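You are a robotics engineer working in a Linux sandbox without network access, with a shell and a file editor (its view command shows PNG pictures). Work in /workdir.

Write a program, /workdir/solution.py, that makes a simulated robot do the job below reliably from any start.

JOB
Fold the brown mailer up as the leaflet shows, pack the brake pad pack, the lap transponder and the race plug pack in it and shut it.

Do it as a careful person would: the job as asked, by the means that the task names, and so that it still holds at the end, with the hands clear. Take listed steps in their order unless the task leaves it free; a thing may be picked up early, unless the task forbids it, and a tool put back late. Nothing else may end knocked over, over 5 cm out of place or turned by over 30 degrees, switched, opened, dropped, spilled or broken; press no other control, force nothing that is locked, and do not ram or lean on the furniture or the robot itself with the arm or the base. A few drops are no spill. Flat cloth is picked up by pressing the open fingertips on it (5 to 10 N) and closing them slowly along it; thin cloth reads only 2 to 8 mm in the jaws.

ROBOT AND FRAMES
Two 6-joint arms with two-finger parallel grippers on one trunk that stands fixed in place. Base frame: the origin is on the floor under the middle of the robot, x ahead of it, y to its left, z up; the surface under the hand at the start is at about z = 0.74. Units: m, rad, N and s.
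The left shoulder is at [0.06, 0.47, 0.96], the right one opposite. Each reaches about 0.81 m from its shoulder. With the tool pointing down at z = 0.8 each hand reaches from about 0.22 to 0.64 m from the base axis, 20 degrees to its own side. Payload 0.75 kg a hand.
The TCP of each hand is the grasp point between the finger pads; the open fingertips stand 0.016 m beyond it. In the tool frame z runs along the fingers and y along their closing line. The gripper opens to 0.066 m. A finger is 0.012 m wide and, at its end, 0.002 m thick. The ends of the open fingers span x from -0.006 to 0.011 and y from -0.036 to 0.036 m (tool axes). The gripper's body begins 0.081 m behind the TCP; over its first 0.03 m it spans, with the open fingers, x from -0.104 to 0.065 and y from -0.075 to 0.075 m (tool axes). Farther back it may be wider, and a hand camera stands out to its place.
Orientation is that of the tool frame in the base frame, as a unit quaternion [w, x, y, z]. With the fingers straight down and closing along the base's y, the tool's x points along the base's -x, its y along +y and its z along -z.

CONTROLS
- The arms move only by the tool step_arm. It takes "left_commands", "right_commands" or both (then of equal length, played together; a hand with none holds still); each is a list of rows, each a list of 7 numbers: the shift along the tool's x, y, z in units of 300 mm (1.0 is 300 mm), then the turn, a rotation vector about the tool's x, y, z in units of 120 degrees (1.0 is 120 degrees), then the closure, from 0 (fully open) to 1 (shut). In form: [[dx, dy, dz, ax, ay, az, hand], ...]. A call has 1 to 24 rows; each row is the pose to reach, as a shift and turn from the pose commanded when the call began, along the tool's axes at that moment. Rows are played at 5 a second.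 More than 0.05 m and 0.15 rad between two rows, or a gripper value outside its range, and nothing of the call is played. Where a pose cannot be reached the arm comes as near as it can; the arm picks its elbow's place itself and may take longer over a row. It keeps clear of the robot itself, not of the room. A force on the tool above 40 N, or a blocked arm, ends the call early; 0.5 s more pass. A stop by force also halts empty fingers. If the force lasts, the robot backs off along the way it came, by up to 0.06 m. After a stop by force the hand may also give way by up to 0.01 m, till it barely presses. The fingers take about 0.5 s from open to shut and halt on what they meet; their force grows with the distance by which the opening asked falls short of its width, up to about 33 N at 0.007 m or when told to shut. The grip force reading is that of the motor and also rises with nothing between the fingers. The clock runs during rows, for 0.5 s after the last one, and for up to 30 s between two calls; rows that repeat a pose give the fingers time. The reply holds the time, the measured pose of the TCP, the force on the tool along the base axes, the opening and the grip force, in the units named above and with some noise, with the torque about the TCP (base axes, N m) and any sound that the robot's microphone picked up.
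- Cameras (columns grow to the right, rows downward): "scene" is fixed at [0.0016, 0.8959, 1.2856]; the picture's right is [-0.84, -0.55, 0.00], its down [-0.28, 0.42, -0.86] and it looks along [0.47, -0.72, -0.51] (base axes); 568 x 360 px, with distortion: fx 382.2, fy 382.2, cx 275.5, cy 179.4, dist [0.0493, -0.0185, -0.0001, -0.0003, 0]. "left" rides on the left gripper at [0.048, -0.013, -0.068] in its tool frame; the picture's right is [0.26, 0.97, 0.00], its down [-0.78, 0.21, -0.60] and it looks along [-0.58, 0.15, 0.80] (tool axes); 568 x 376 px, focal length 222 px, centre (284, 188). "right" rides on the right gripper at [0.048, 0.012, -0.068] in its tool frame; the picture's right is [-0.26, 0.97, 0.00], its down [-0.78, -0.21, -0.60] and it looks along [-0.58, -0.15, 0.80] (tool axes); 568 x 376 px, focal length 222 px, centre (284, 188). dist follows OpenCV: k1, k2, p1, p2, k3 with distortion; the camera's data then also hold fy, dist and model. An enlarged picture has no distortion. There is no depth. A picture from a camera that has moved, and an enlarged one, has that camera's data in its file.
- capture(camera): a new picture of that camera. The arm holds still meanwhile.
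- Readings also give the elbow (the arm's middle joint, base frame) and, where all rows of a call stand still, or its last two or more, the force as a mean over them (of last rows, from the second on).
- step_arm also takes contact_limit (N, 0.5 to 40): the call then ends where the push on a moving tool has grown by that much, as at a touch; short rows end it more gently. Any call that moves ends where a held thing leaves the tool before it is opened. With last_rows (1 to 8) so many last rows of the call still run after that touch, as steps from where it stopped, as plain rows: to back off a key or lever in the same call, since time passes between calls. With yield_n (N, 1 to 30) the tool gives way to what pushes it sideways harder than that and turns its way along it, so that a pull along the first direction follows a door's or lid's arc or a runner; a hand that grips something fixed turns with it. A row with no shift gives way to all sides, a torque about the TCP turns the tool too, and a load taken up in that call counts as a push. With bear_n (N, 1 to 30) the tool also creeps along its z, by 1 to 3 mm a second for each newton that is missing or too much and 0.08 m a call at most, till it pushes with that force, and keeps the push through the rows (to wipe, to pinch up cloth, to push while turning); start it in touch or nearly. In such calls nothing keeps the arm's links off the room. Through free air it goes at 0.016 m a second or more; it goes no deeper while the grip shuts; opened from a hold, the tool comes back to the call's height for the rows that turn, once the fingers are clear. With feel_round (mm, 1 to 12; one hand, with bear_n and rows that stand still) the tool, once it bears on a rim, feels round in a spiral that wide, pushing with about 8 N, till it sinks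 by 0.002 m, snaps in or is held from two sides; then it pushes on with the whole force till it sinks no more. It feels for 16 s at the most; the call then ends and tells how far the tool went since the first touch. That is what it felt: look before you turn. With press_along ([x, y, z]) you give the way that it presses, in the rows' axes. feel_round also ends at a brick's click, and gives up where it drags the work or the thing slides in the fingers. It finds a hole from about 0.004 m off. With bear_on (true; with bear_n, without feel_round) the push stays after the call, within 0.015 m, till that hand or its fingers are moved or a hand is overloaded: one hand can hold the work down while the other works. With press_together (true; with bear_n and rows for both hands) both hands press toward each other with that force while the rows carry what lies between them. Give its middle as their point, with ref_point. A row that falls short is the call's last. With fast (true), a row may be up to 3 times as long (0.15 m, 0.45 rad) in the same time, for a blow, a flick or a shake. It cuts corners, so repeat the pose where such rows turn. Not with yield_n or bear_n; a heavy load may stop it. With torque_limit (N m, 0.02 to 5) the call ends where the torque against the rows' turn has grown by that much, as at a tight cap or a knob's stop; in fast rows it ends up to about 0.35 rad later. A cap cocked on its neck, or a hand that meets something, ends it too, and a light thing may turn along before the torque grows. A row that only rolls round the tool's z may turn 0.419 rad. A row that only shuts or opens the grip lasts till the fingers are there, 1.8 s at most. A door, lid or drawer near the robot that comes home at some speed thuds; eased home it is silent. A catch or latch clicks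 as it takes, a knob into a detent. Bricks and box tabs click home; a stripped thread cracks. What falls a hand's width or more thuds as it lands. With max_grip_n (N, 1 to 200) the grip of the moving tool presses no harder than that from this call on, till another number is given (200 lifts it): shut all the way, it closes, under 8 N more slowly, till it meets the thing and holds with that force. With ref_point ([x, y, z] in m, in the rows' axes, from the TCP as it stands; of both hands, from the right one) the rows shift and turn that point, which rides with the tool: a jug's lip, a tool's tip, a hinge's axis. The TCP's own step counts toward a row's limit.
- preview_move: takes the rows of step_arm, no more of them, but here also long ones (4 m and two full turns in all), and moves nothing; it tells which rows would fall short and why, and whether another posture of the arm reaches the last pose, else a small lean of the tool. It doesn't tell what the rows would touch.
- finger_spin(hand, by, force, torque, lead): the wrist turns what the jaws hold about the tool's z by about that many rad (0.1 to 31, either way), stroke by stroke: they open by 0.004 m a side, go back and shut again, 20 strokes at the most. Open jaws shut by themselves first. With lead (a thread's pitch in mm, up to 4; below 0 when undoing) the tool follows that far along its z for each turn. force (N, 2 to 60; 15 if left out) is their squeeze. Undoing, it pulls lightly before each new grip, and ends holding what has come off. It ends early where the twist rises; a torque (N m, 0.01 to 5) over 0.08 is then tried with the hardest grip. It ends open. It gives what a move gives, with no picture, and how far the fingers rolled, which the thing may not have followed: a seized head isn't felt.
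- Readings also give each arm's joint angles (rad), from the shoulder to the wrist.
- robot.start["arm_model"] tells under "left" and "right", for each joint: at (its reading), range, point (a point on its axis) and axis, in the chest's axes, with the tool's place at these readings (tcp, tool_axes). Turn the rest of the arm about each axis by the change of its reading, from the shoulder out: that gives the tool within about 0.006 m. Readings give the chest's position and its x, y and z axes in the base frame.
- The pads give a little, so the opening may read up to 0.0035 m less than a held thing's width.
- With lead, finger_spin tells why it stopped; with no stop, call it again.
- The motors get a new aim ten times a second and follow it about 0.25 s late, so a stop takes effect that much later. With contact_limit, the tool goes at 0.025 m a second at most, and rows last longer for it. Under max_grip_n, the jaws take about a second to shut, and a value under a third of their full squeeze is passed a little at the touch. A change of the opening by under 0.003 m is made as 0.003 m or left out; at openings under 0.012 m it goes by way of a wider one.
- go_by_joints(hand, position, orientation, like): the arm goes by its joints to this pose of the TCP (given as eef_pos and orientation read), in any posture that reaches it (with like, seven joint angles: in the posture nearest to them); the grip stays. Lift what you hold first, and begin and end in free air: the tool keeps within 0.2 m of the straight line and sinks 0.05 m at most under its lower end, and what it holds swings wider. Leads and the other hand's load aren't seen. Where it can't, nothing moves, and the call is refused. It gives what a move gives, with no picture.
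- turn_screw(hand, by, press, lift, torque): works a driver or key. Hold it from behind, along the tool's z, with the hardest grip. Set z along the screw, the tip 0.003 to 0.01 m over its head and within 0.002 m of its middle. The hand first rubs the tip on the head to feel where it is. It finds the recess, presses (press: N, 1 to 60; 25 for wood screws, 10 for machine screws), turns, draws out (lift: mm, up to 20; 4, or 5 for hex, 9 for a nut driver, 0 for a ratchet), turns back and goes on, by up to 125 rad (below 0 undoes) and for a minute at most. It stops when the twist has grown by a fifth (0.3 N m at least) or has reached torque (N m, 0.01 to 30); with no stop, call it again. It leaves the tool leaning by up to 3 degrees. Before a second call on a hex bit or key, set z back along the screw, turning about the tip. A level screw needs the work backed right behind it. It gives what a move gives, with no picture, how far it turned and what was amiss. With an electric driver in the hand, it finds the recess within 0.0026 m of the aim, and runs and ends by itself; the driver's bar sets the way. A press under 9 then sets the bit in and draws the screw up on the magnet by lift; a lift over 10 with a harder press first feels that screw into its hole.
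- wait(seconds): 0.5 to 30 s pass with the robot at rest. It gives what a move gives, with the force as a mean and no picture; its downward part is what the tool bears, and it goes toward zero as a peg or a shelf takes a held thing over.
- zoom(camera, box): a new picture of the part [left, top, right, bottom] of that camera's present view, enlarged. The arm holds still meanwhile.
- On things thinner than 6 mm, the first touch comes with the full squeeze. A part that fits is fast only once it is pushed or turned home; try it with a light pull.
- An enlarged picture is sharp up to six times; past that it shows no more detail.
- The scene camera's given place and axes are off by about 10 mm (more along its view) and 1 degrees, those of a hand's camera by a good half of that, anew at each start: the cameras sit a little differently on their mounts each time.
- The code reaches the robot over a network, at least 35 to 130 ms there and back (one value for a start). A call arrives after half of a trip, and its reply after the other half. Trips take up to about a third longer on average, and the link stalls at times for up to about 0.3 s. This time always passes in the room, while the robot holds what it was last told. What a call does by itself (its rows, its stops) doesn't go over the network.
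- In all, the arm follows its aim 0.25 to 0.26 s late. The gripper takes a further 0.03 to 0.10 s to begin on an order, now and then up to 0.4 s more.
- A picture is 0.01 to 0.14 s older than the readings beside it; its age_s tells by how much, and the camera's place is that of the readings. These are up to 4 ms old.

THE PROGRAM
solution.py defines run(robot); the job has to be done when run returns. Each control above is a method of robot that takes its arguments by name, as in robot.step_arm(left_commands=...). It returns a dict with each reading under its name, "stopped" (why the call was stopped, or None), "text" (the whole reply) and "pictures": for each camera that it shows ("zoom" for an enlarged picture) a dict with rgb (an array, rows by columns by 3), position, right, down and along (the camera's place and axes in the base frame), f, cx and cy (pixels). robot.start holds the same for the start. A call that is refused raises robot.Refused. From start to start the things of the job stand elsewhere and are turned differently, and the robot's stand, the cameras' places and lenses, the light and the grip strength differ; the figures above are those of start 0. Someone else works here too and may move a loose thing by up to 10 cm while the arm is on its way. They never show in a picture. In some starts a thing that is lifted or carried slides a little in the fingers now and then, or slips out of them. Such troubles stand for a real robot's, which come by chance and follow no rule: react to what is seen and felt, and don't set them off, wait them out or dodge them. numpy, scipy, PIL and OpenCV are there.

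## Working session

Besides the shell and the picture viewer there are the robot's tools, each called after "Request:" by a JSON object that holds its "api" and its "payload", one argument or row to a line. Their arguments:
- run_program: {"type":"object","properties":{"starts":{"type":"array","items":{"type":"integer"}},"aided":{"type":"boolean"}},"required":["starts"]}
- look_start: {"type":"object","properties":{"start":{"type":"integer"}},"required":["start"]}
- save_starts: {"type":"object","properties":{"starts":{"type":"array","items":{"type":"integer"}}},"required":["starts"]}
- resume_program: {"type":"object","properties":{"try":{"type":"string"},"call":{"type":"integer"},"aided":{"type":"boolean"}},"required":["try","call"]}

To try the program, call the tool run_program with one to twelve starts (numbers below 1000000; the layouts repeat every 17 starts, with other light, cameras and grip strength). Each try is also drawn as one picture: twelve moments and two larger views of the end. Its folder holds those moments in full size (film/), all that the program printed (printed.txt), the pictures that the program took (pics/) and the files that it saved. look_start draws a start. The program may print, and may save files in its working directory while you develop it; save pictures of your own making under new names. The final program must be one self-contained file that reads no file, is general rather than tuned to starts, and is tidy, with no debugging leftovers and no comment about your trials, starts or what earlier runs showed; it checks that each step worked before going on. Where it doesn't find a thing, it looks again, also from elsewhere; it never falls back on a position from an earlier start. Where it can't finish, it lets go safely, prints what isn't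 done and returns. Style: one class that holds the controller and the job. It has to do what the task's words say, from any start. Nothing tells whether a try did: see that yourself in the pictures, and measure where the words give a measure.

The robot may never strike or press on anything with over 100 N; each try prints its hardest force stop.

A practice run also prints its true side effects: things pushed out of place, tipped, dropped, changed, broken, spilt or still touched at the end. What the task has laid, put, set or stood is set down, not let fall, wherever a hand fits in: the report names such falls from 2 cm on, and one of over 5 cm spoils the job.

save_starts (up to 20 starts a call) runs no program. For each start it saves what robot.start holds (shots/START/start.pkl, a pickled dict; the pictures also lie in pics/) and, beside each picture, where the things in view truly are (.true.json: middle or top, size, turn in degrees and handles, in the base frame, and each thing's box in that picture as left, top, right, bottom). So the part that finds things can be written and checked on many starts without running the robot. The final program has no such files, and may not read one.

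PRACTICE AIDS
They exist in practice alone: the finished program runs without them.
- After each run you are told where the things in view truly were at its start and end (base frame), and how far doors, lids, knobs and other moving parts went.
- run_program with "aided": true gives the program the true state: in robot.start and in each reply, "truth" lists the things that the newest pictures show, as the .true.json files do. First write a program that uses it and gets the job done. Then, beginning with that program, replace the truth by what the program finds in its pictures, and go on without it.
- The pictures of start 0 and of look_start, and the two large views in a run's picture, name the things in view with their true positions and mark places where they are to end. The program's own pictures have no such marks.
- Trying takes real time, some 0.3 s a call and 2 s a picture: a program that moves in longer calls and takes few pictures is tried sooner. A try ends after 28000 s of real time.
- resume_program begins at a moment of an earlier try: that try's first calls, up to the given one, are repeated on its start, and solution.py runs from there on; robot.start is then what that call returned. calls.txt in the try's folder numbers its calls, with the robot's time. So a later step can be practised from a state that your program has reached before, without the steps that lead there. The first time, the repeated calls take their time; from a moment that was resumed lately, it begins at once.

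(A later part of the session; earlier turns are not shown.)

```bash
cd /workdir; cat dev/p1_arm.py
```

```text
    # ---------------------------------------------------------------- the arms

    def joints(self, hand):
        """The joint angles as read, sharpened with the finer reading of the TCP."""
        q = np.array(self.reading[hand + "_joint angles"])[[0, 1, 3, 4, 5, 6]] * JOINT_SIGN[hand]
        tcp, _, points, hinges = chain(hand, q)
        jacobian = np.cross(hinges, tcp - points).T
        miss = np.array(self.reading[hand + "_eef_pos"]) - tcp
        return q + jacobian.T @ np.linalg.solve(jacobian @ jacobian.T + 0.02 * np.eye(3), miss)

    def true_tool(self, hand, q, error=None, torque=None):
        """Where the TCP and the tool axes really are when the joints read q."""
        e = self.error[hand] if error is None else error
        bent = q + e[:6]
        bent[[1, 2, 4]] += e[15:18] * (weight_torque(hand, q) if torque is None else torque)[[1, 2, 4]]
        tcp, axes = chain(hand, bent)[:2]
        return tcp + e[6:9], axes

    def tip(self, hand):
        """The place between the fingertips and the tool axes, as they really are."""
        tcp, axes = self.true_tool(hand, self.joints(hand))
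        return tcp + axes @ TIP, axes

    def likely_aim(self, hand):
        """The pose that must be commanded for the sagging arm to stand where it does."""
        q = self.joints(hand)
        return chain(hand, q - self.servo[hand][6:] * weight_torque(hand, q))[:2]

    def joints_for(self, hand, tip, axes, near):
        """The joint readings that put the fingertips at this pose, or None where they cannot."""
        e = self.error[hand]
        q = solve_joints(hand, tip - axes @ TIP - e[6:9], axes, near + e[:6])
        if q is None:
            return None
        q = q - e[:6]
        q[[1, 2, 4]] -= e[15:18] * weight_torque(hand, q)[[1, 2, 4]]
        if np.any((q < JOINT_LOW) | (q > JOINT_HIGH)):
            return None
        return np.r_[q[:5], np.clip(q[5], -ROLL_STOP, ROLL_STOP)]

    def line(self, hand, tip=None, axes=None, gap=None, speed=0.14, push=None, start=None):
        """Rows (tip, axes, closure, push) along a straight line from the last goal or from `start`."""
        p0, r0, c0 = start[:3] if start else (*self.goal[hand], self.closure[hand])
        tip, axes = p0 if tip is None else np.asarray(tip, float), r0 if axes is None else axes
        closure = c0 if gap is None else float(np.clip(1 - gap / FULL_OPEN, 0, 1))
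        swing = turn_vector(r0.T @ axes)
        count = int(np.ceil(max(np.linalg.norm(tip - p0) / (speed * 0.2), np.linalg.norm(swing) / 0.11, 1)))
        return [(p0 + (tip - p0) * s, r0 @ turn(swing * s), closure, push) for s in np.arange(1, count + 1) / count]

    def route(self, hand, stops):
        """Rows through several stops, each a dict of the arguments of `line`."""
        rows = []
        for stop in stops:
            rows += self.line(hand, start=rows[-1] if rows else None, **stop)
        return rows

    def commands(self, hand, rows):
        """The poses to command so that the soft joints follow these rows in spite of friction and sag."""
        band, sag = self.servo[hand][:6], self.servo[hand][6:]
        q, out = self.joints(hand), []
        rest, lead = self.bearing[hand] or (q, np.zeros(6))
        for tip, axes, closure, push in rows:
            q = self.joints_for(hand, tip, axes, q)
            if q is None:
                raise Stuck("the %s arm cannot reach %s" % (hand, np.round(tip, 3)))
            moving = np.abs(q - rest) > 0.0006
            lead = np.where(moving, np.sign(q - rest), lead)
            rest = np.where(moving, q, rest)
            torque = weight_torque(hand, q)
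            aim = q + lead * band - sag * torque
            if push is not None:
                tcp, _, points, hinges = chain(hand, q)
                aim += np.cross(hinges, tcp + axes @ TIP - points) @ push / STIFFNESS
            out.append((*chain(hand, aim)[:2], closure, q, lead, torque))
        self.bearing[hand] = None if rows[-1][3] is None else (rest, lead)
        return out

    def play(self, free=False, squeeze=None, **paths):
        """Runs the rows of one hand or both. With `free` nothing is touched, and the servo model learns."""
        count = max(len(rows) for rows in paths.values())
        paths = {h: rows + rows[-1:] * (count - len(rows)) for h, rows in paths.items()}
        for _ in range(4):
            plans = {h: self.commands(h, rows) for h, rows in paths.items()}
            steps, origins = self.steps(plans)
            for h, rows in paths.items():
                self.goal[h], self.closure[h], self.push[h] = rows[-1][:2], *rows[-1][2:]
            size = int(np.ceil(len(steps) / np.ceil(len(steps) / 24)))
            for first in range(0, len(steps), size):
                halt = self.send(steps[first:first + size], squeeze)
                if halt:
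                    break
            else:
                for h in plans:
                    if free and h not in self.adrift:
                        self.learn_servo(h, plans[h])
                self.mind_load()
                return
            paths = self.after_halt({h: rows[origins[max(first + halt - 3, 0)]:] for h, rows in paths.items()})
        raise Stuck("a move was stopped again and again")

    def steps(self, plans):
        """Planned poses cut into steps that are short enough for the robot, and the row that each step belongs to."""
        steps, origins, before = [], [], {h: self.aim[h] for h in plans}
        for k, poses in enumerate(zip(*plans.values())):
            now = dict(zip(plans, poses))
            swings = {h: turn_vector(before[h][1].T @ now[h][1]) for h in plans}
            parts = int(np.ceil(max(max(np.linalg.norm(now[h][0] - before[h][0]) / 0.046,
                                        np.linalg.norm(swings[h]) / 0.14, 1) for h in plans)))
            steps += [{h: (before[h][0] + (now[h][0] - before[h][0]) * s, before[h][1] @ turn(swings[h] * s), now[h][2])
                       for h in plans} for s in np.arange(1, parts + 1) / parts]
            origins += [k] * parts
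            before = now
        return steps, origins

    def send(self, steps, squeeze=None):
        """Plays steps in one call; returns the number of the step at which it was stopped, or 0."""
        calls = {} if squeeze is None else {"max_grip_n": float(squeeze)}
        for h in steps[0]:
            tcp, axes = self.aim[h]
            calls[h + "_commands"] = [
                [*map(float, axes.T @ (s[h][0] - tcp) / 0.3), *map(float, turn_vector(axes.T @ s[h][1]) / np.radians(120)),
                 float(s[h][2])] for s in steps]
            self.aim[h] = steps[-1][h][:2]
        self.note(self.robot.step_arm(**calls))
        stopped, short = self.reading["stopped"], "out of reach" in self.reading["text"]
        if not (stopped or short):
            return 0
        self.trouble(self.reading["text"])
        for h in HANDS:
            if h in steps[0] or h + " hand" in (stopped or ""):
                self.aim[h] = self.likely_aim(h)
                self.adrift.add(h)
        if short:
            raise Stuck("an arm fell short of its pose")
        row = re.search(r"row (\d+)", stopped + self.reading["text"])
        return min(int(row[1]), len(steps)) if row else len(steps)

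    def after_halt(self, paths):
        """The rows with which to go on after a stop. A hand that pressed too hard starts again with less force."""
        stopped = self.reading["stopped"] + self.reading["text"]
        lost = "left the tool" in stopped
        self.mind_load()
        count = len(next(iter(paths.values())))
        paths = {h: paths.get(h) or [(*self.goal[h], self.closure[h], self.push[h])] * count for h in HANDS}
        for h in HANDS:
            tip, axes, closure, push = paths[h][0]
            if "(%s hand)" % h in stopped and not lost:
                if push is None or np.linalg.norm(push) < 10:
                    raise Stuck("the %s hand ran into something" % h)
                paths[h] = [(*row[:3], None if row[3] is None else 0.85 * row[3]) for row in paths[h]]
            if h in self.adrift:
                self.jump(h, *self.tip(h))
            paths[h] = [(tip, axes, closure, None if push is None else s * push) for s in (0, 0.25, 0.5, 0.75)] + paths[h]
        return paths

    def note(self, reply):
        self.reading = reply
        self.sounds += str(reply.get("heard", "")).replace(",", " ").split()

    def wait(self, seconds):
        self.note(self.robot.wait(seconds=seconds))

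    def learn_servo(self, hand, plan):
        """Fits each joint's dead band and sag to where free moves have come to rest."""
        q, lead, torque = plan[-1][3:]
        aim = solve_joints(hand, *self.aim[hand], q)
        if aim is None or len(plan) < 3:
            return
        steady = (lead * (q - plan[max(len(plan) - 5, 0)][3]) > 0.012) & (abs(q[4]) > 0.25)
        self.servo_log[hand].append((self.joints(hand) - aim, lead, torque, steady))
        miss, lead, torque, steady = (np.array(column) for column in zip(*self.servo_log[hand]))
        for j, noise in ((0, 0.002), (1, 0.0015), (2, 0.002), (4, 0.0035)):
            rows = np.c_[-lead[:, j], torque[:, j]][steady[:, j]] / noise
            prior = np.diag([1 / (0.25 * DEAD_BAND[j]), 1 / (0.3 * SAG[j] + 1e-9)])
            wanted = np.r_[miss[steady[:, j], j] / noise, prior @ [DEAD_BAND[j], SAG[j]]]
            self.servo[hand][[j, 6 + j]] = np.linalg.lstsq(np.vstack([rows, prior]), wanted, rcond=None)[0]

    def move(self, hand, tip=None, axes=None, gap=None, speed=0.14, push=None, free=False):
        self.play(free=free, **{hand: self.line(hand, tip, axes, gap, speed, push)})

    def settle(self, hand, within=0.0008, tries=3):
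        """Works the fingertips onto their goal in free air."""
        tip, axes = self.goal[hand]
        for _ in range(tries):
            if np.linalg.norm(self.tip(hand)[0] - tip) < within:
                break
            self.play(**{hand: [(tip, axes, self.closure[hand], None)] * 2})

    def grip(self, hand, gap, squeeze=None, rows=3):
        closure = float(np.clip(1 - gap / FULL_OPEN, 0, 1))
        self.closure[hand] = closure
        self.send([{hand: (*self.aim[hand], closure)}] * rows, squeeze)

    def jump(self, hand, tip, axes, near=None):
        """Goes to a pose by the joints, after which the commanded pose is known exactly."""
        q = self.joints_for(hand, np.asarray(tip, float), axes, self.joints(hand) if near is None else near)
        if q is None:
            raise Stuck("the %s arm cannot reach %s" % (hand, np.round(tip, 3)))
        tcp, aimed = chain(hand, q - self.servo[hand][6:] * weight_torque(hand, q))[:2]
        x, y, z, w = map(float, Rotation.from_matrix(aimed).as_quat())
        self.note(self.robot.go_by_joints(hand=hand, position=list(map(float, tcp)), orientation=[w, x, y, z],
                                          like=list(map(float, np.insert(q * JOINT_SIGN[hand], 2, 0)))))
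        self.aim[hand], self.goal[hand], self.bearing[hand] = (tcp, aimed), (np.asarray(tip, float), axes), None
        self.push[hand] = None
        self.adrift.discard(hand)
        if self.reading["stopped"]:
            self.trouble(self.reading["text"])
            self.aim[hand], self.goal[hand] = self.likely_aim(hand), self.tip(hand)
            self.adrift.add(hand)
        self.mind_load()
        if self.reading["stopped"] and "left the tool" not in self.reading["text"]:
            raise Stuck("the %s hand ran into something" % hand)

    def mind_load(self):
        if self.carried and ("left the tool" in self.reading["text"] or not self.holds(*self.carried)):
            raise Slipped()
```

```bash
cd /workdir; cat dev/p2_see.py dev/p3_a_observe.py
```

```text
    # ---------------------------------------------------------------- the cameras

    def view_of(self, camera, picture):
        """A picture with all that is needed to place its camera."""
        view = {k: picture[k] for k in ("f", "fy", "cx", "cy", "dist") if k in picture}
        axes = Rotation.from_matrix(np.c_[picture["right"], picture["down"], picture["along"]]).as_matrix()
        image = cv2.GaussianBlur(picture["rgb"].astype(np.float32), (0, 0), 0.6)
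        if camera not in self.balance:
            table = self.colours(image)[1]
            tint = np.median(image[table], 0) if table.sum() > 2000 else TABLE_TINT
            self.balance[camera] = np.float32(TABLE_TINT / tint * tint[1])
        view.update(camera=camera, given=(np.array(picture["position"]), axes), image=image * self.balance[camera])
        if camera in HANDS:
            tool = axes @ Rotation.from_matrix(MOUNT[camera][1]).as_matrix().T
            read = view["given"][0] - tool @ MOUNT[camera][0], tool
            q = solve_joints(camera, *read, self.joints(camera))
            view.update(q=q, torque=weight_torque(camera, q), read=read, gap=self.reading[camera + "_gripper_width"])
        return self.posed(view)

    def posed(self, view, error=None):
        """Sets the camera's corrected place and axes in a view."""
        camera, (at, axes) = view["camera"], view["given"]
        if camera == "scene":
            e = self.scene_error if error is None else error
            view.update(at=at + e[:3], axes=turn(e[3:]) @ axes)
            return view
        e = self.error[camera] if error is None else error
        tcp, tool = self.true_tool(camera, view["q"], e, view["torque"])
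        read_tcp, read_tool = view["read"]
        view.update(at=tcp + tool @ (read_tool.T @ (at - read_tcp) + e[9:12]),
                    axes=tool @ turn(e[12:15]) @ read_tool.T @ axes, tool=(tcp, tool))
        return view

    def look(self, camera, box=None):
        if box is None:
            reply = self.robot.capture(camera=camera)
        else:
            reply = self.robot.zoom(camera=camera, box=[int(b) for b in box])
        self.seen = reply; self.replies = self.__dict__.get("replies", [])[-2:] + [reply]
        return self.view_of(camera, reply["pictures"][camera if box is None else "zoom"])

    @staticmethod
    def colours(image):
        """Masks of card colour and of table colour."""
        r, g, b = np.moveaxis(np.nan_to_num(image) + 1.0, -1, 0)
        card = (r > 1.17 * b) & (r > 0.99 * g) & (r < 1.5 * g) & (r < 2.6 * b) & (r > 55)
        table = (g > 1.12 * r) & (b > 1.03 * r) & (b < 1.35 * g) & (g > 35)
        return card, table

    # ---------------------------------------------------------------- the mailer's frame

    def frame(self, place=None):
        x, y, yaw = self.place if place is None else place
        return np.array([x, y, TABLE]), rz(yaw)

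    def at(self, u, v, w):
        """A place on the mailer in the base frame."""
        origin, axes = self.frame()
        return origin + axes @ np.array([u, v, w], float) / 1000

    def local(self, point):
        origin, axes = self.frame()
        return (point - origin) @ axes * 1000

    # ---------------------------------------------------------------- finding the flat blank

    def find_blank(self, views):
        """Matches the blank's shape against the card and table colours seen on the table top."""
        cell = 0.005
        xs, ys = np.arange(-0.2, 1.1, cell), np.arange(-0.8, 0.8, cell)
        grid = np.stack([*np.meshgrid(xs, ys, indexing="ij"), np.full((len(xs), len(ys)), TABLE)], -1)
        evidence = np.zeros(grid.shape[:2], np.float32)
        for view in views:
            pixels, depth = project(view, grid)
            card, table = self.colours(sample(view["image"], pixels))
            evidence += (card * 1.0 - table) * (depth > 0.05)
        evidence = np.clip(evidence, -1, 1)
        best = (-np.inf, None)
        for yaw in np.radians(np.arange(0, 360, 3)):
            shape = np.zeros((125, 125), np.uint8)
            for _, _, _, outline in PANELS.values():
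                corners = np.array(outline) @ rz(yaw)[:2, :2].T / (1000 * cell) + 62
                cv2.fillPoly(shape, [np.round(corners[:, ::-1] * 16).astype(np.int32)], 1, shift=4)
            template = 2.0 * shape - cv2.dilate(shape, np.ones((11, 11), np.uint8))
            score = cv2.matchTemplate(evidence, template.astype(np.float32), cv2.TM_CCORR) / np.abs(template).sum()
            i, j = np.unravel_index(score.argmax(), score.shape)
            if score[i, j] > best[0]:
                best = (score[i, j], np.array([xs[i + 62], ys[j + 62], wrap(yaw)]))
        return best

    def finger_mask(self, view, margin=0.003, hands=None):
        """Where fingers lie in a picture: the camera's own, or those of the hands that took these other pictures."""
        mask = np.zeros(view["image"].shape[:2], np.uint8)
        for hand in hands or [view][:view["camera"] in HANDS]:
            tcp, tool = hand["tool"]
            for side in (-1, 1):
                finger = np.array([(x + np.sign(x) * margin, side * (hand["gap"] / 2 + y + d * margin), z)
                                   for z, xs, ys in ((0.016 + margin, (-0.003, 0.008), (0, 0.002)),
                                                     (-0.035, (-0.02, 0.022), (0.005, 0.026)),
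                                                     (-0.06, (-0.025, 0.028), (0.007, 0.028)))
                                   for x in xs for y, d in zip(ys, (-1, 1))])
                paint(mask, view, tcp + finger @ tool.T)
        return mask > 0

    def scan(self, view, points, normals, reach):
        """Image profiles across model edges: the offsets along them, their pixels and colours, and their directions."""
        pixels, depth = project(view, points)
        along = project(view, points + 1e-4 * normals[1])[0] - pixels
        across = unit(np.c_[along[:, 1], -along[:, 0]] + 1e-12)
        scale = ((project(view, points + 1e-4 * normals[0])[0] - pixels) * across).sum(1) / 1e-4
        across *= np.sign(scale)[:, None]
        width = np.clip(reach * view["f"] / np.maximum(depth, 0.02), 1.5, 45)
        span = np.ceil(np.percentile(width[depth > 0.02], 90) if (depth > 0.02).any() else 2)
        offsets = np.arange(-span - 3, span + 3.1, 0.5)
        profile = sample(view["image"], pixels[:, None] + offsets[None, :, None] * across[:, None])
        return offsets, pixels, profile, across, width, (depth > 0.02) & (np.abs(scale) * depth / view["f"] > 0.2)

    @staticmethod
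    def peaks(strength, offsets, width):
        """The offset of the strongest edge in each profile, to a part of a pixel, and its strength."""
        strength = np.nan_to_num(strength)
        rows = np.arange(len(strength))
        best = np.clip((strength * (np.abs(offsets) <= width[:, None])).argmax(1), 1, len(offsets) - 2)
        a, b, c = strength[rows, best - 1], strength[rows, best], strength[rows, best + 1]
        shift = np.clip(0.5 * (a - c) / np.minimum(a - 2 * b + c, -1e-6), -1, 1)
        return offsets[best] + 0.5 * shift, np.where((b >= a) & (b >= c), b, 0)

    def match_blank(self, view, edges, reach):
        """Finds the flat blank's edges near where the model puts them."""
        origin, axes = self.frame()
        out = edges[1] @ axes.T
        offsets, pixels, profile, across, width, usable = self.scan(
            view, origin + edges[0] @ axes.T, (out, np.cross([0, 0, 1], out)), reach)
        red = profile[..., 0]
        card = self.colours(profile[:, 1:-11])[0] & ~self.colours(profile[:, 9:-3])[0] | \
            self.colours(profile[:, 1:-11])[0] & (red[:, 9:-3] < 0.7 * red[:, 1:-11])
        shift, strength = self.peaks(card * (red[:, 5:-7] - red[:, 7:-5]) / (red[:, 1:-11] + 10), offsets[6:-6], width)
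        found = pixels + across * shift[:, None]
        usable &= (strength > 0.06) & ~(sample(self.finger_mask(view).astype(np.float32), found) != 0)
        return np.flatnonzero(usable), found[usable], across[usable]

    def finger_edges(self, gap):
        """Points on the fingertips' outlines in the tool frame, with the directions along them and out of them."""
        points, along, out = [], [], []
        for side in (-1, 1):
            near, far = np.array([0.008, gap / 2 - 0.0001, 0.016]), np.array([-0.002, gap / 2 - 0.0001, 0.016])
            for a, d, away in ((near + [0.0004, 0.0028, -0.002], [0.0051, 0.0116, -0.026], [1, 0.3, 0.3]),
                               (far + [-0.0007, 0.0002, -0.002], [-0.0099, 0.0028, -0.028], [0, -1, 0]),
                               (near - [0.0015, 0, 0], [-0.007, 0, 0], [0, -1, 0.3])):
                for s in np.linspace(0, 1, 10):
                    points.append((a + s * np.array(d)) * [1, side, 1])
                    along.append(unit(d) * [1, side, 1])
                    out.append(unit(away) * [1, side, 1])
        return np.array(points), np.array(along), np.array(out)

    def match_fingers(self, view, reach):
        tcp, tool = view["tool"]
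        points, along, out = self.finger_edges(view["gap"])
        offsets, pixels, profile, across, width, usable = self.scan(
            view, tcp + points @ tool.T, (out @ tool.T, along @ tool.T), reach)
        light = profile[..., 1]
        dark = light[:, :-12] < 0.62 * light[:, 12:]
        shift, strength = self.peaks(dark * (light[:, 7:-5] - light[:, 5:-7]), offsets[6:-6], width)
        usable &= strength > 6
        return points[usable], (pixels + across * shift[:, None])[usable], across[usable]

    def find_mount(self, view):
        """A first estimate of the hand camera's shift on its mount, from where its open fingers appear."""
        hand = view["camera"]
        light = np.log(view["image"][..., 1] + 12)
        tcp, tool = view["tool"]
        points, along, out = self.finger_edges(view["gap"])
        world = tcp + points @ tool.T
        pixels = project(view, world)[0]
        tangent = project(view, world + 1e-4 * along @ tool.T)[0] - pixels
        across = unit(np.c_[tangent[:, 1], -tangent[:, 0]])
        across *= np.sign(((project(view, world + 1e-4 * out @ tool.T)[0] - pixels) * across).sum(1))[:, None]
        best = np.zeros(3)
        for step, count, width in ((0.0015, 11, 3.0), (0.0005, 4, 1.5)):
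            steps = np.arange(-count, count + 1) * step
            shifts = best + np.stack(np.meshgrid(steps, steps, steps), -1).reshape(-1, 3)
            pixels = project(view, world[None] - (shifts @ tool.T)[:, None])[0]
            width *= view["f"] / 222
            contrast = np.nan_to_num(sample(light, pixels + width * across) - sample(light, pixels - width * across))
            best = shifts[np.clip(contrast, -0.5, 0.7).sum(1).argmax()]
        self.error[hand][9:12] += best

    def calibrate(self, views, finger_views=(), reaches=(0.016, 0.01, 0.006, 0.003, 0.002), keep=False):
        """Fits the blank's place and the errors of the arms and cameras to the edges in the pictures."""
        edges = blank_edges()
        mean, information = self.belief
        part = {"left": slice(3, 21), "right": slice(21, 39), "scene": slice(39, 45)}
        x = np.r_[self.place, self.error["left"], self.error["right"], self.scene_error]
        for reach in reaches:
            matches = [(v, False, self.match_blank(self.posed(v), edges, reach)) for v in views]
            matches += [(v, True, self.match_fingers(self.posed(v), min(reach / 4, 0.002))) for v in finger_views]

            def miss(values, view, fingers, match):
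                self.posed(view, values[part[view["camera"]]])
                origin, axes = view["tool"] if fingers else self.frame(values[:3])
                points = origin + (match[0] if fingers else edges[0][match[0]]) @ axes.T
                return ((project(view, points)[0] - match[1]) * match[2]).sum(1)

            for _ in range(4):
                normal, gradient = information.copy(), information @ (x - mean)
                for view, fingers, match in matches:
                    if len(match[0]) < 8:
                        continue
                    free = np.r_[0:3, part[view["camera"]]]
                    r = miss(x, view, fingers, match)
                    slope = np.array([miss(x + 1e-5 * np.eye(45)[k], view, fingers, match) - r for k in free]).T / 1e-5
                    noise = max(0.5, reach * 250)
                    weight = 1 / (1 + (r / noise) ** 2) / (noise ** 2 * max(len(r) / 25, 1))
                    normal[np.ix_(free, free)] += slope.T @ (slope * weight[:, None])
                    gradient[free] += slope.T @ (r * weight)
                x = x - np.linalg.solve(normal, gradient)
            self.place, self.scene_error = x[:3].copy(), x[39:].copy()
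            self.error = {h: x[part[h]].copy() for h in HANDS}
        if keep:
            information = np.eye(45)
            information[3:, 3:] = normal[3:, 3:] - normal[3:, :3] @ np.linalg.solve(normal[:3, :3], normal[:3, 3:])
            self.belief = x, information
        self.goal = {h: self.tip(h) for h in HANDS}
        return [(len(m[0]), float(np.median(np.abs(miss(x, v, f, m)))) if len(m[0]) else np.inf) for v, f, m in matches]

    # ---------------------------------------------------------------- seeing how far the mailer is folded

    def evidence(self, view, views):
        """Adds maps to a view: where the robot hides the mailer, where card and background are, and edges by direction."""
        hands = [other for other in views if other["camera"] in HANDS]
        hidden = np.uint8(self.finger_mask(view, 0.002, hands))
        for hand in hands:
            if hand["camera"] != view["camera"]:
                tcp, tool = hand["tool"]
                for part in np.split(BODY + TIP, [8, 12, 16]):
                    paint(hidden, view, tcp + np.vstack([part, part * [0.2, 0.5, 0] - 0.11 * UP]) @ tool.T)
                joints = [*chain(hand["camera"], hand["q"])[2][1:4], tcp - 0.13 * tool[:, 2]]
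                for a, b in zip(joints, joints[1:]):
                    paint(hidden, view, np.vstack([p + 0.055 * s * np.eye(3) for p in np.linspace(a, b, 9) for s in (-1, 1)]))
        image, free = view["image"], hidden == 0
        card, table = self.colours(image)
        bright = ~card & (image.min(-1) > 110)
        tone = np.log(image + 20) @ np.float32([[1, 1.5], [0, 0], [0, -1.5]])
        dy, dx = np.gradient(cv2.GaussianBlur(tone, (0, 0), 0.8), axis=(0, 1))
        near = cv2.dilate(np.uint8(card), np.ones((7, 7), np.uint8)) * free
        slopes = np.array([np.linalg.norm(dx * np.cos(a) + dy * np.sin(a), axis=-1) for a in np.float32(np.arange(8) * np.pi / 8)])
        edges = np.clip(slopes / 0.03 - 0.4, 0, 1) * (slopes > 0.88 * slopes.max(0)) * near
        view.update(hidden=~free, tone=tone, card=np.float32(card),
                    region=cv2.resize(np.float32(card * 1.0 - (table | bright)) * free, None, fx=0.5, fy=0.5, interpolation=cv2.INTER_AREA),
                    edges=np.array([cv2.GaussianBlur(cv2.dilate(e, np.ones((4, 4), np.uint8)), (0, 0), 1.5) for e in edges]))

    def state(self):
        return np.r_[self.place, list(self.angles.values())]

    def folded(self, state):
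        """Each panel's origin and axes, and the points and directions of all edges, for a place and crease angles."""
        origin, axes = self.frame(state[:3])
        shifts, turns = map(np.array, zip(*panel_frames(dict(zip(PANELS, state[3:])), self.base).values()))
        shifts, turns = origin + shifts @ axes.T / 1000, axes @ turns
        points, out, owner, _ = card_edges()
        along = out[:, [1, 0, 2]] * [-1, 1, 0]
        return shifts, turns, shifts[owner] + np.einsum("nij,nj->ni", turns[owner], points), np.einsum("nij,nj->ni", turns[owner], along)

    def in_sight(self, view, state, model):
        """The edge points that a camera sees: their numbers, their pixels and the pixel steps of a millimetre along them."""
        shifts, turns, points, along = model
        flat, out, owner, crease = card_edges()
        eyes = np.einsum("kji,kj->ki", turns, view["at"] - shifts)
        ray = eyes[owner] - flat
        face = ray[:, 2] * (flat[:, 2] - CARD / 2000) > 0
        pixels, depth = project(view, points)
        seen = np.flatnonzero(np.where(crease > 0, face & (np.abs(state[3 + crease]) > 30), face | ((ray * out).sum(1) > 0))
                              & (depth > 0.03) & np.all((pixels > 3) & (pixels < np.array(view["card"].shape[::-1]) - 3), 1))
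        seen = seen[~view["hidden"][tuple(pixels[seen, ::-1].astype(int).T)]]
        rays = (points[seen] - view["at"]) @ turns
        share = (CARD / 2000 - eyes[:, 2:]) / (rays[..., 2] + 1e-12)
        panel = np.arange(len(PANELS))[:, None]
        behind = (share > 0) & (share < 1) & (panel != owner[seen]) & (panel_at(eyes[:, None] + share[..., None] * rays) == panel)
        seen = seen[~behind.any(0)]
        return seen, pixels[seen], project(view, points[seen] + 0.001 * along[seen])[0] - pixels[seen]

    def outline(self, view, model):
        """The mailer's silhouette at half the picture's size."""
        flat, _, owner, _ = card_edges()
        pixels, depth = project(view, model[2])
        mask, pixels = np.zeros(view["region"].shape, np.uint8), np.int32(np.clip(pixels, -4000, 4000) * 2 - 2)
        for panel in np.unique(owner[depth > 0.012]):
            cv2.fillConvexPoly(mask, cv2.convexHull(pixels[(owner == panel) & (depth > 0.012)]), 1, shift=2)
        return mask

    def agreement(self, views, state):
        """How well the mailer in this state explains the card colour and the edges in the pictures."""
        model, total = self.folded(state), 0.0
        for view in views:
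            _, pixels, steps = self.in_sight(view, state, model)
            way = np.round(np.arctan2(-steps[:, 0], steps[:, 1]) * 8 / np.pi).astype(int) % 8
            support = view["edges"][(way, *pixels[:, ::-1].astype(int).T)]
            total += 12 * (support - 0.35) @ np.minimum(np.hypot(*steps.T), 2) + (view["region"] * self.outline(view, model)).sum()
        return total

    def refine(self, views, state, expected, spread):
        """Fits the state to the nearest edges; returns it, its uncertainty and the share of the edges that were found."""
        size = len(state)
        prior = np.diag(np.r_[spread, [0.0007] * 3 * len(views)] ** -2.0)
        x, mean = (np.r_[s, np.zeros(3 * len(views))] for s in (state, expected))
        for reach in (0.005, 0.004, 0.003, 0.002, 0.002):
            model = self.folded(x[:size])
            moved = [self.folded(x[:size] + step)[2] for step in 1e-3 * np.diag(spread)]
            normal, gradient, found = prior.copy(), prior @ (x - mean), []
            for k, view in enumerate(views):
                free = np.r_[:size, size + 3 * k:size + 3 * k + 3]
                view = dict(view, at=view["at"] + x[free[-3:]])
                seen, pixels, steps = self.in_sight(view, x, model)
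                across, scale = unit(steps[:, ::-1] * [1, -1] + 1e-12), view["f"] / project(view, model[2][seen])[1]
                offsets = np.arange(-24, 24.1, 0.5)
                line = pixels[:, None] + offsets[:, None] * across[:, None]
                tone = np.mean([sample(view["tone"], line + s * steps[:, None]) for s in (-2, 0, 2)], 0)
                card = sample(view["card"], line)
                strength = np.linalg.norm(tone[:, 8:-4] - tone[:, 4:-8], axis=-1) * (card[:, :-12] + card[:, 12:] > 0.5)
                width = np.clip(reach * scale, 2, 20)
                shift, strength = self.peaks(np.sqrt(strength) * np.exp(-0.3 * (offsets[6:-6] / width[:, None]) ** 2), offsets[6:-6], width)
                points = np.array([m[seen] for m in moved] + [model[2][seen] - 1e-5 * e for e in np.eye(3)])
                slope = ((project(view, points)[0] - pixels) * across).sum(-1).T / np.r_[1e-3 * spread, [1e-5] * 3]
                noise = 0.5 + 0.0005 * scale
                weight = np.clip(strength / 0.2 - 1, 0, 1) / (1 + (2.5 * shift / width) ** 2) / (5 * noise ** 2)
                normal[np.ix_(free, free)] += slope.T @ (slope * weight[:, None])
                gradient[free] -= slope.T @ (shift * weight)
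                found += list(strength > 0.22)
            x = x - np.linalg.solve(normal, gradient)
        return x[:size], np.sqrt(np.diag(np.linalg.inv(normal)))[:size], np.sum(found) / max(len(found), 60)

    def fit_mailer(self, views, creases, far=False):
        """Searches round the expected state, widely in these creases, for the state that the pictures show."""
        expected = self.state()
        wide = [3 + list(PANELS).index(name) for name in creases]
        spread = np.r_[0.02, 0.02, 0.15, [0.2 if name in self.locked else 5 for name in PANELS]]
        spread[wide] = 25
        searches = [(k, step * spread[k], 5) for step in ((1.2, 0.6, 0.3, 0.15) if far else (0.15,)) for k in range(3)]
        searches += [(k, 4, 20) for k in wide] + [(k, 0.08 * spread[k], 3) for k in range(3)] + [(k, 1.5, 3) for k in wide]
        state = expected.copy()
        for k, step, count in searches:
            trials = state + np.outer(np.arange(-count, count + 1) * step, np.eye(len(state))[k])
            state = max((t for t in trials if k < 3 or -40 < t[k] < 170),
                        key=lambda t: self.agreement(views, t) - 40 * abs(t[k] - expected[k]) / spread[k])
        return self.refine(views, state, expected, spread)

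    def observe(self, *creases):
        """Finds where the mailer lies and how its creases stand; the named ones may be far from what is expected."""
        for half in (0.17, 0.3, 0.22):
            pixel, depth = project(self.posed(self.overview), self.at(0, 20, 70))
            size = np.array([1.58, 1]) * half * self.overview["f"] / depth
            box = np.clip([pixel - size, pixel + size], 0, self.overview["image"].shape[1::-1])
            views = [self.look(hand) for hand in HANDS] + [self.look("scene", box.ravel())]
            for view in views:
                self.evidence(view, views)
            state, doubt, found = max((self.fit_mailer(views, creases, far) for far in (False, True)),
                                      key=lambda fit: self.agreement(views, fit[0]))
            self.report(creases, views, state, doubt, found)
            if found > 0.6:
                self.place, self.angles = state[:3], dict(zip(PANELS, state[3:]))
                return views
            creases = [name for name in list(PANELS)[1:] if name not in self.locked]
        raise Stuck("the mailer does not look as it should")
```

```bash
cd /workdir; cat dev/p3_start.py dev/p4_moves.py
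```

```text
    # ---------------------------------------------------------------- getting ready

    def look_round(self, poses):
        """Pictures of both hand cameras from several arm postures, and close ones of the fingers."""
        views, fingers = [], []
        for k, (x, y, z, towards, tilt, roll) in enumerate(poses):
            self.play(free=True, **{h: self.line(h, [x, -SIDE[h] * y, z], lean(SIDE[h] * towards, tilt, SIDE[h] * roll), FULL_OPEN)
                                    for h in HANDS})
            views += [self.look(h) for h in HANDS]
            if k == 2:
                fingers = [self.look(h, [164, 105, 404, 264]) for h in HANDS]
        return views + [self.look("scene")], fingers

    def survey(self, poses):
        """Finds the flat blank and calibrates the arms and cameras on it."""
        for _ in range(3):
            views, fingers = self.look_round(poses)
            before = self.belief, self.error, self.scene_error
            score, self.place = self.find_blank(views[-5:])
            fits = self.calibrate(views, fingers, keep=True)
            print("survey %.2f" % score, " ".join("%d/%.2f" % f for f in fits))
            self.keep("survey", views)
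            if score > 0.4 and sum(count > 40 and miss > 0.6 for count, miss in fits[:len(views)]) < 2:
                return views
            self.belief, self.error, self.scene_error = before
        raise Stuck("the flat mailer was not found")

    def begin(self):
        """Takes a first estimate from the pictures of the start, then looks over the whole table."""
        pictures = self.robot.start["pictures"]
        views = [self.view_of(camera, pictures[camera]) for camera in ("scene", *HANDS)]
        self.overview = views[0]
        for view in views[1:]:
            self.find_mount(view)
            self.posed(view)
        score, self.place = self.find_blank(views)
        if score > 0.4:
            self.calibrate(views, views[1:])
        for hand in sorted(HANDS, key=lambda h: -SIDE[h] * self.tip(h)[0][1]):
            self.jump(hand, [0.33, -SIDE[hand] * 0.3, 0.98], lean(0, 0))
        views = self.survey(WIDE_LOOKS)
        for name in THINGS:
            self.locate(name, views)
        self.map_table(views)

    def map_table(self, views):
        """For each cell of the table, how far it is from the table's rim or anything on it, and from the leaflet."""
        table, paper = np.zeros((2, *GRID.shape[:2]))
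        for view in views:
            pixels, depth = project(view, GRID)
            colour = np.nan_to_num(sample(view["image"], pixels)) * (depth > 0.05)[..., None]
            seen = self.colours(colour)[1]
            table += seen * (0.5 if view["camera"] == "scene" else 1)
            if seen.any() and view["camera"] in HANDS:
                paper += (colour.min(-1) > np.median(colour[seen][:, 1])) & (colour.min(-1) > 0.8 * colour.max(-1)) & ~seen
        free = np.uint8(table > paper)
        shapes = [placed(self.place, np.array(panel[3]) / 1000) for panel in PANELS.values()]
        for shape in shapes + [corners(*thing)[:, :2] for thing in self.things.items()]:
            cells = cv2.convexHull(np.int32(np.round((shape - GRID[0, 0, :2]) / CELL)[:, ::-1]))
            cv2.polylines(cv2.fillConvexPoly(free, cells, 1), [cells], True, 1, 2)
        free = cv2.morphologyEx(free, cv2.MORPH_CLOSE, np.ones((3, 3), np.uint8))
        _, labels, stats, _ = cv2.connectedComponentsWithStats(1 - free)
        free[stats[labels, cv2.CC_STAT_AREA] < 200] = 1
        self.table_room = cv2.distanceTransform(free, cv2.DIST_L2, 5) * CELL
        self.leaflet_room = cv2.distanceTransform(free | (GRID[..., 0] < 0.48), cv2.DIST_L2, 5) * CELL

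    def choose_bench(self):
        """The place nearest to the middle between the arms at which the flat blank is clear of the leaflet."""
        rim = blank_edges(10.0)[0]
        changes = np.array([(x, y, np.radians(yaw)) for x in (0, -0.005, -0.01) for y in np.arange(-3, 4) * 0.011 for yaw in range(-21, 22, 3)])
        costs = [np.abs(change) @ [1, 0.5, 0.12] + 30 * np.maximum(0.013 - room(self.leaflet_room, placed(BENCH + change, rim)), 0).sum()
                 for change in changes]
        return BENCH + changes[np.argmin(costs)]

    def way_to(self, goal):
        """Places along which the mailer can slide to a goal, drawn back as far as the leaflet needs."""
        rim, middle = blank_edges(10.0)[0], np.array([0, 0.079])
        if self.angles["back"] > 60:
            rim, middle = rim[np.abs(rim[:, 1]) < 0.06], np.zeros(2)
        ends = np.array([placed(self.place, middle), placed(goal, middle)])
        yaws = self.place[2] + np.linspace(0, wrap(goal[2] - self.place[2]), 30)
        direct = np.array([[*placed(np.r_[centre, yaw], -middle), yaw] for centre, yaw in zip(np.linspace(*ends, 30), yaws)])
        needed = min(0.012, *(room(self.leaflet_room, placed(place, rim)).min() - 0.001 for place in direct[[0, -1]]))
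        back = next((back for back in np.arange(0, 0.06, 0.005)
                     if all(room(self.leaflet_room, placed(place - [back, 0, 0], rim)).min() >= needed for place in direct)), 0.03)
        way = np.vstack([direct[0], direct - [back, 0, 0], direct[-1]])
        length = np.r_[0, np.cumsum(np.linalg.norm(np.diff(way, axis=0) * [1, 1, 0.2], axis=1) + 1e-9)]
        steps = np.linspace(0, length[-1], int(length[-1] / 0.007) + 3)
        return np.array([np.interp(steps, length, column) for column in way.T]).T

    def press_tracks(self, way):
        """For each hand, the track of a point on the mailer that it can press on over the first part of a way."""
        points = PRESS_POINTS if self.angles["back"] < 60 else np.array([(-0.18, 0), (0.18, 0)])
        tracks = np.array([placed(place, points) for place in way])
        usable = {}
        for hand in HANDS:
            wrist = np.linalg.norm(tracks - [0, SIDE[hand] * 0.1] - SHOULDER[hand][:2], axis=2)
            clear = np.minimum(room(self.table_room, tracks), room(self.leaflet_room, tracks) - 0.04).reshape(wrist.shape)
            usable[hand] = (wrist > 0.2) & (wrist < 0.565) & (tracks[..., 0] > 0.268) & (clear > 0.012)
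        apart = tracks[:, :, None, 1] - tracks[:, None, :, 1]
        lasting = np.cumprod(usable["left"][:, :, None] & usable["right"][:, None] & (apart > 0.17), 0)
        worth = lasting.sum(0) + (lasting * np.minimum(apart, 0.36)).mean(0)
        left, right = np.unravel_index(worth.argmax(), worth.shape)
        count = lasting[:, left, right].sum()
        if count < 2:
            raise Stuck("the mailer lies out of reach")
        return {"left": tracks[:count, left], "right": tracks[:count, right]}

    def slide_to(self, goal):
        """Slides the mailer over the table under a fingertip of each hand."""
        axes = {hand: lean(SIDE[hand] * 90, 28) for hand in HANDS}
        for _ in range(10):
            miss = np.abs([*(goal - self.place)[:2], wrap(goal[2] - self.place[2])])
            if np.all(miss < [0.003, 0.008, 0.035]):
                return
            way = self.way_to(goal)
            if self.make_room(way):
                self.overlook()
                way = self.way_to(goal)
            tracks, rows = self.press_tracks(way), {}
            for hand, track in tracks.items():
                tips = np.c_[track, np.full(len(track), TABLE + CARD / 1000)] - self.toe(axes[hand], 0.012)
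                rows[hand] = self.route(hand, [dict(tip=tips[0] + 0.07 * UP, axes=axes[hand], gap=0.012)]), tips
            self.play(free=True, **{hand: rows[hand][0] for hand in HANDS})
            for hand, (_, tips) in rows.items():
                rows[hand] = self.route(hand, [dict(tip=tips[0] + 0.008 * UP), dict(tip=tips[0], speed=0.03), dict(push=-10 * UP)]
                                        + [dict(tip=b, push=4 * unit(b - a) - 10 * UP) for a, b in zip(tips, tips[1:])]
                                        + [dict(push=-10 * UP), dict(), dict(tip=tips[-1] + 0.07 * UP, speed=0.08)])
            self.play(**rows)
            self.place = way[len(tracks["left"]) - 1]
            self.overlook()
            print("slid", len(tracks["left"]), len(way), (self.place - way[len(tracks["left"]) - 1]).round(4))

    def overlook(self):
        """Finds the mailer anew from above."""
        if self.angles["back"] > 60:
            self.park(*HANDS)
            self.observe()
            return
        views = self.look_round([(0.37, 0.16, 0.93, 50, 15, 0)])[0]
        self.place = self.find_blank(views)[1]
        self.calibrate(views)

    # ---------------------------------------------------------------- moves on the mailer

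    @staticmethod
    def until(done, step, *arguments, tries=3):
        """Repeats a step until it has worked."""
        for _ in range(tries):
            if not done():
                step(*arguments)
        if not done():
            raise Stuck("the step '%s' did not work" % step.__name__.replace("_", " "))

    def spot(self, hand, u, v, w):
        """A place on the mailer with u counted towards this hand's side."""
        return self.at(SIDE[hand] * u, v, w)

    def towards(self, hand, u, v, w):
        return rz(self.place[2]) @ np.array([SIDE[hand] * u, v, w], float)

    def tool(self, hand, inward=0.0, back=0.0, spin=0.0):
        """Tool axes for fingers that slant inwards and towards the lid.

        Without spin the jaws close along v and the camera is on the hand's own side; spin turns the camera
        from there towards the front.
        """
        side = SIDE[hand]
        inward, back, spin = np.radians([inward, back, spin])
        return rz(self.place[2]) @ rx(back) @ ry(side * inward) @ rz(-side * spin) @ np.diag([side, -side, -1.0])

    @staticmethod
    def toe(axes, gap, finger=None):
        """From the middle between the fingertips to the lowest tip: of both, or of the one that lies towards `finger`."""
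        side = 0.0 if finger is None else np.sign(axes[:, 1] @ finger)
        across = side * gap / 2 if side else -np.clip(axes[2, 1] / 0.03, -1, 1) * (gap / 2 + 0.002)
        return axes @ [-0.005 * np.clip(axes[2, 0] / 0.1, -1, 1), across, 0]

    def on(self, hand, panel, point):
        """Where a point of the flat blank now is, with u counted towards this hand's side."""
        shift, axes = panel_frames(self.angles, self.base)[panel]
        return self.at(*(shift + axes @ (np.array(point, float) * [SIDE[hand], 1, 1])))

    def facing(self, hand, panel, vector):
        """A direction on the flat blank as it now lies on a panel."""
        return rz(self.place[2]) @ panel_frames(self.angles, self.base)[panel][1] @ (np.array(vector, float) * [SIDE[hand], 1, 1])

    def swing(self, hand, panel, point, angles, axes, gap, finger, push, step):
        """Rows that keep a fingertip on a point of a panel while its creases fold to these angles."""
        before, rows = dict(self.angles), []
        count = int(np.ceil(max(abs(angles[name] - before[name]) for name in angles) / step))
        for s in np.arange(1, count + 1) / count:
            self.angles.update({name: before[name] + s * (angle - before[name]) for name, angle in angles.items()})
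            rows.append((self.on(hand, panel, point) - self.toe(axes, gap, finger), axes, 1 - gap / FULL_OPEN,
                         self.facing(hand, panel, push)))
        return rows

    def against(self, hand, panel, point, axes, gap=0.0, finger=None):
        """The fingertips' place when a finger, or the shut pair, lies against a panel's outer face with its tip at `point`."""
        side = 0.0 if finger is None else np.sign(axes[:, 1] @ finger)
        s = np.linspace(0, 1, 80)[:, None]
        flanks = np.vstack([(1 - s) * [x0, sign * y0, 0] + s * [x1, sign * y1, -51] for x0, x1 in ((-5.5, -22), (4.5, 19))
                            for y0, y1 in ((0, 5), (2, 26)) for sign in ((side,) if side else (-1, 1))])
        flat = np.array([SIDE[hand] * point[0], point[1], 0]) + flanks @ axes.T @ rz(self.place[2]) @ panel_frames(self.angles, self.base)[panel][1]
        outline = cv2.convexHull(np.array(PANELS[panel][3], np.float32))
        over = [cv2.pointPolygonTest(outline, (p[0], p[1]), False) >= 0 for p in flat]
        return self.on(hand, panel, (*point, -flat[over, 2].max())) - axes[:, 1] * side * gap / 2

    def sweep(self, hand, panel, creases, stops, finger=None, step=5.0):
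        """Rows that push a panel round creases. A stop is their angles, the tip's point, the tool's slants, gap and force."""
        creases = [creases] if isinstance(creases, str) else creases
        rows, stops = [], [np.hstack(stop).astype(float) for stop in stops]
        for first, last in zip(stops[:1] + stops, stops):
            change = np.split(last - first, [-7, -5, -2])
            count = int(np.ceil(max(abs(change[0]).sum() / step, np.linalg.norm(change[1]) / 10, np.linalg.norm(change[2]) / 6,
                                    abs(change[3][0]) / 0.008, 1)))
            for *angles, u, v, inward, back, spin, gap, force in np.linspace(first, last, count + 1)[1:]:
                self.angles.update(zip(creases, angles))
                axes = self.tool(hand, inward, back, spin)
                rows.append((self.against(hand, panel, (u, v), axes, gap, finger), axes, 1 - gap / FULL_OPEN,
                             self.facing(hand, panel, (0, 0, force))))
                self.trace(rows[-1])
        return rows

    def hold(self, hand, u, v, axes, gap, force=HOLD, height=25, w=CARD):
        """Pins the card to the table with the fingertips."""
        tip = self.spot(hand, u, v, w) - self.toe(axes, gap)
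        self.play(**{hand: self.route(hand, [dict(tip=tip + UP * height / 1000, axes=axes, gap=gap), dict(tip=tip + UP * 0.006, speed=0.08),
                                             dict(tip=tip, speed=0.03)] + [dict(push=-UP * force * s) for s in (0.3, 0.6, 1, 1)])})

    def lift_off(self, hand, height=25):
        self.play(**{hand: self.route(hand, [dict(), dict(), dict(tip=self.goal[hand][0] + UP * height / 1000, speed=0.08)])})

    def braced(self, hand, rows, force=HOLD):
        """Runs the rows of one hand while the other pins the card and takes up their push."""
        other = OTHER[hand]
        brace = [(*self.goal[other], self.closure[other], -UP * force - (0 if r[3] is None else r[3] * [0.9, 0.9, 0])) for r in rows]
        self.play(**{hand: rows, other: brace})

    def come(self, hand, row, *offsets, speed=0.06):
        """Approaches the pose of a row by way of these offsets from it."""
        tip, axes, closure, _ = row
        stops = [dict(tip=tip + self.towards(hand, *offset) / 1000, axes=axes, gap=FULL_OPEN * (1 - closure)) for offset in offsets]
        self.play(**{hand: self.route(hand, stops + [dict(tip=tip, speed=speed)])})

    def raise_edge(self, hand, panel, edge, way, axes, crease, angle, rest, force):
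        """Leans a fingertip against the cut edge of a flat panel and carries that edge up by friction."""
        along, now = self.towards(hand, *way, 0), self.angles[crease]
        point = (*edge, -np.clip(self.local(self.on(hand, panel, (*edge, 0)))[2], 0, 4))
        touch = self.on(hand, panel, point) - self.toe(axes, FULL_OPEN, -along)
        clear, down = touch - along * 0.008, -6 * UP * (point[2] > -4)
        self.play(**{hand: self.route(hand, [dict(tip=clear + UP * 0.025, axes=axes, gap=FULL_OPEN), dict(tip=clear + UP * 0.005, speed=0.07)])})
        self.settle(hand)
        self.play(**{hand: self.route(hand, [dict(tip=clear, speed=0.025), dict(push=down), dict(tip=touch, speed=0.015, push=down)])})
        self.braced(hand, self.route(hand, [dict(push=along * force * s + down) for s in (0.25, 0.5, 0.75, 1, 1)]))
        shift, rows, push = (self.tip(hand)[0] - touch) * [1, 1, 0], [], np.r_[way, 0] * force
        for to, step in ((now + 0.6, 0.3), (now + 2, 0.7), (now + 5, 1.5), (angle, 2.5)):
            rows += self.swing(hand, panel, point, {crease: to}, axes, FULL_OPEN, -along, push, step)
        self.braced(hand, [(row[0] + shift, *row[1:]) for row in rows])
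        self.wait(3)
        self.say("raised", cams=(hand,))
        rows = self.swing(hand, panel, point, {crease: rest}, axes, FULL_OPEN, -along, push, 4)
        self.braced(hand, [(row[0] + shift, *row[1:3], row[3] * s) for row, s in zip(rows, np.linspace(0.8, 0, len(rows)))])
        self.move(hand, self.goal[hand][0] - self.facing(hand, panel, (*way, 0)) * 0.012, speed=0.04)

    def pinched(self, hand, panel, point, slant):
        """The row in which the fingers pinch a panel at a point, slanting in from its far outer side."""
        along = self.facing(hand, panel, (-np.sin(np.radians(slant)), -np.cos(np.radians(slant)), 0))
        across = self.facing(hand, panel, (0, 0, SIDE[hand]))
        return self.on(hand, panel, (*point, CARD / 2)), np.c_[np.cross(across, along), across, along], 1.0, None

    def take(self, grips):
        """Pinches panels; a grip is the arguments of `pinched`."""
        rows = {}
        for hand, grip in grips.items():
            tip, axes = self.pinched(hand, *grip)[:2]
            rows[hand] = self.route(hand, [dict(tip=tip - 0.052 * axes[:, 2], axes=axes, gap=0.04), dict(tip=tip, speed=0.08)]
                                    + [dict(gap=0)] * 4)
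        self.play(squeeze=200, **rows)

    def bend(self, grips, angles):
        """Turns pinched panels until the creases have these angles."""
        before, rows = dict(self.angles), {hand: [] for hand in grips}
        count = int(np.ceil(max(abs(angle - before[name]) for name, angle in angles.items()) / 5 + 0.01))
        for s in np.arange(1, count + 1) / count:
            self.angles.update({name: before[name] + s * (angle - before[name]) for name, angle in angles.items()})
            for hand, grip in grips.items():
                rows[hand].append(self.pinched(hand, *grip))
                self.trace(rows[hand][-1])
        self.play(**rows)

    def leave(self, *hands):
        """Opens pinching fingers and draws them back."""
        self.play(**{h: self.route(h, [dict(gap=0.04)] * 3 + [dict(tip=self.goal[h][0] - 0.055 * self.goal[h][1][:, 2])]) for h in hands})

    def hop(self, hand, place, slants):
        """Goes by the joints to a place beside the mailer; the spin may be more than half a turn away."""
        tip = self.spot(hand, *place)
        near = solve_joints(hand, tip, self.tool(hand, *slants[:2]), ELBOW_UP)
        if near[4] < 0:
            near = wrap(near + [0, 0, 0, np.pi, -2 * near[4], np.pi])
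        near[5] += SIDE[hand] * np.radians(slants[2])
        self.jump(hand, tip, self.tool(hand, *slants), near)

    def park(self, *hands):
        """Takes hands to their places beside the mailer, from where their cameras overlook it."""
        self.play(free=True, **{h: self.line(h, self.spot(h, *PARK[0]), self.tool(h, *PARK[1]), FULL_OPEN) for h in hands})
        for hand in self.adrift.intersection(hands):
            self.jump(hand, *self.goal[hand])
```

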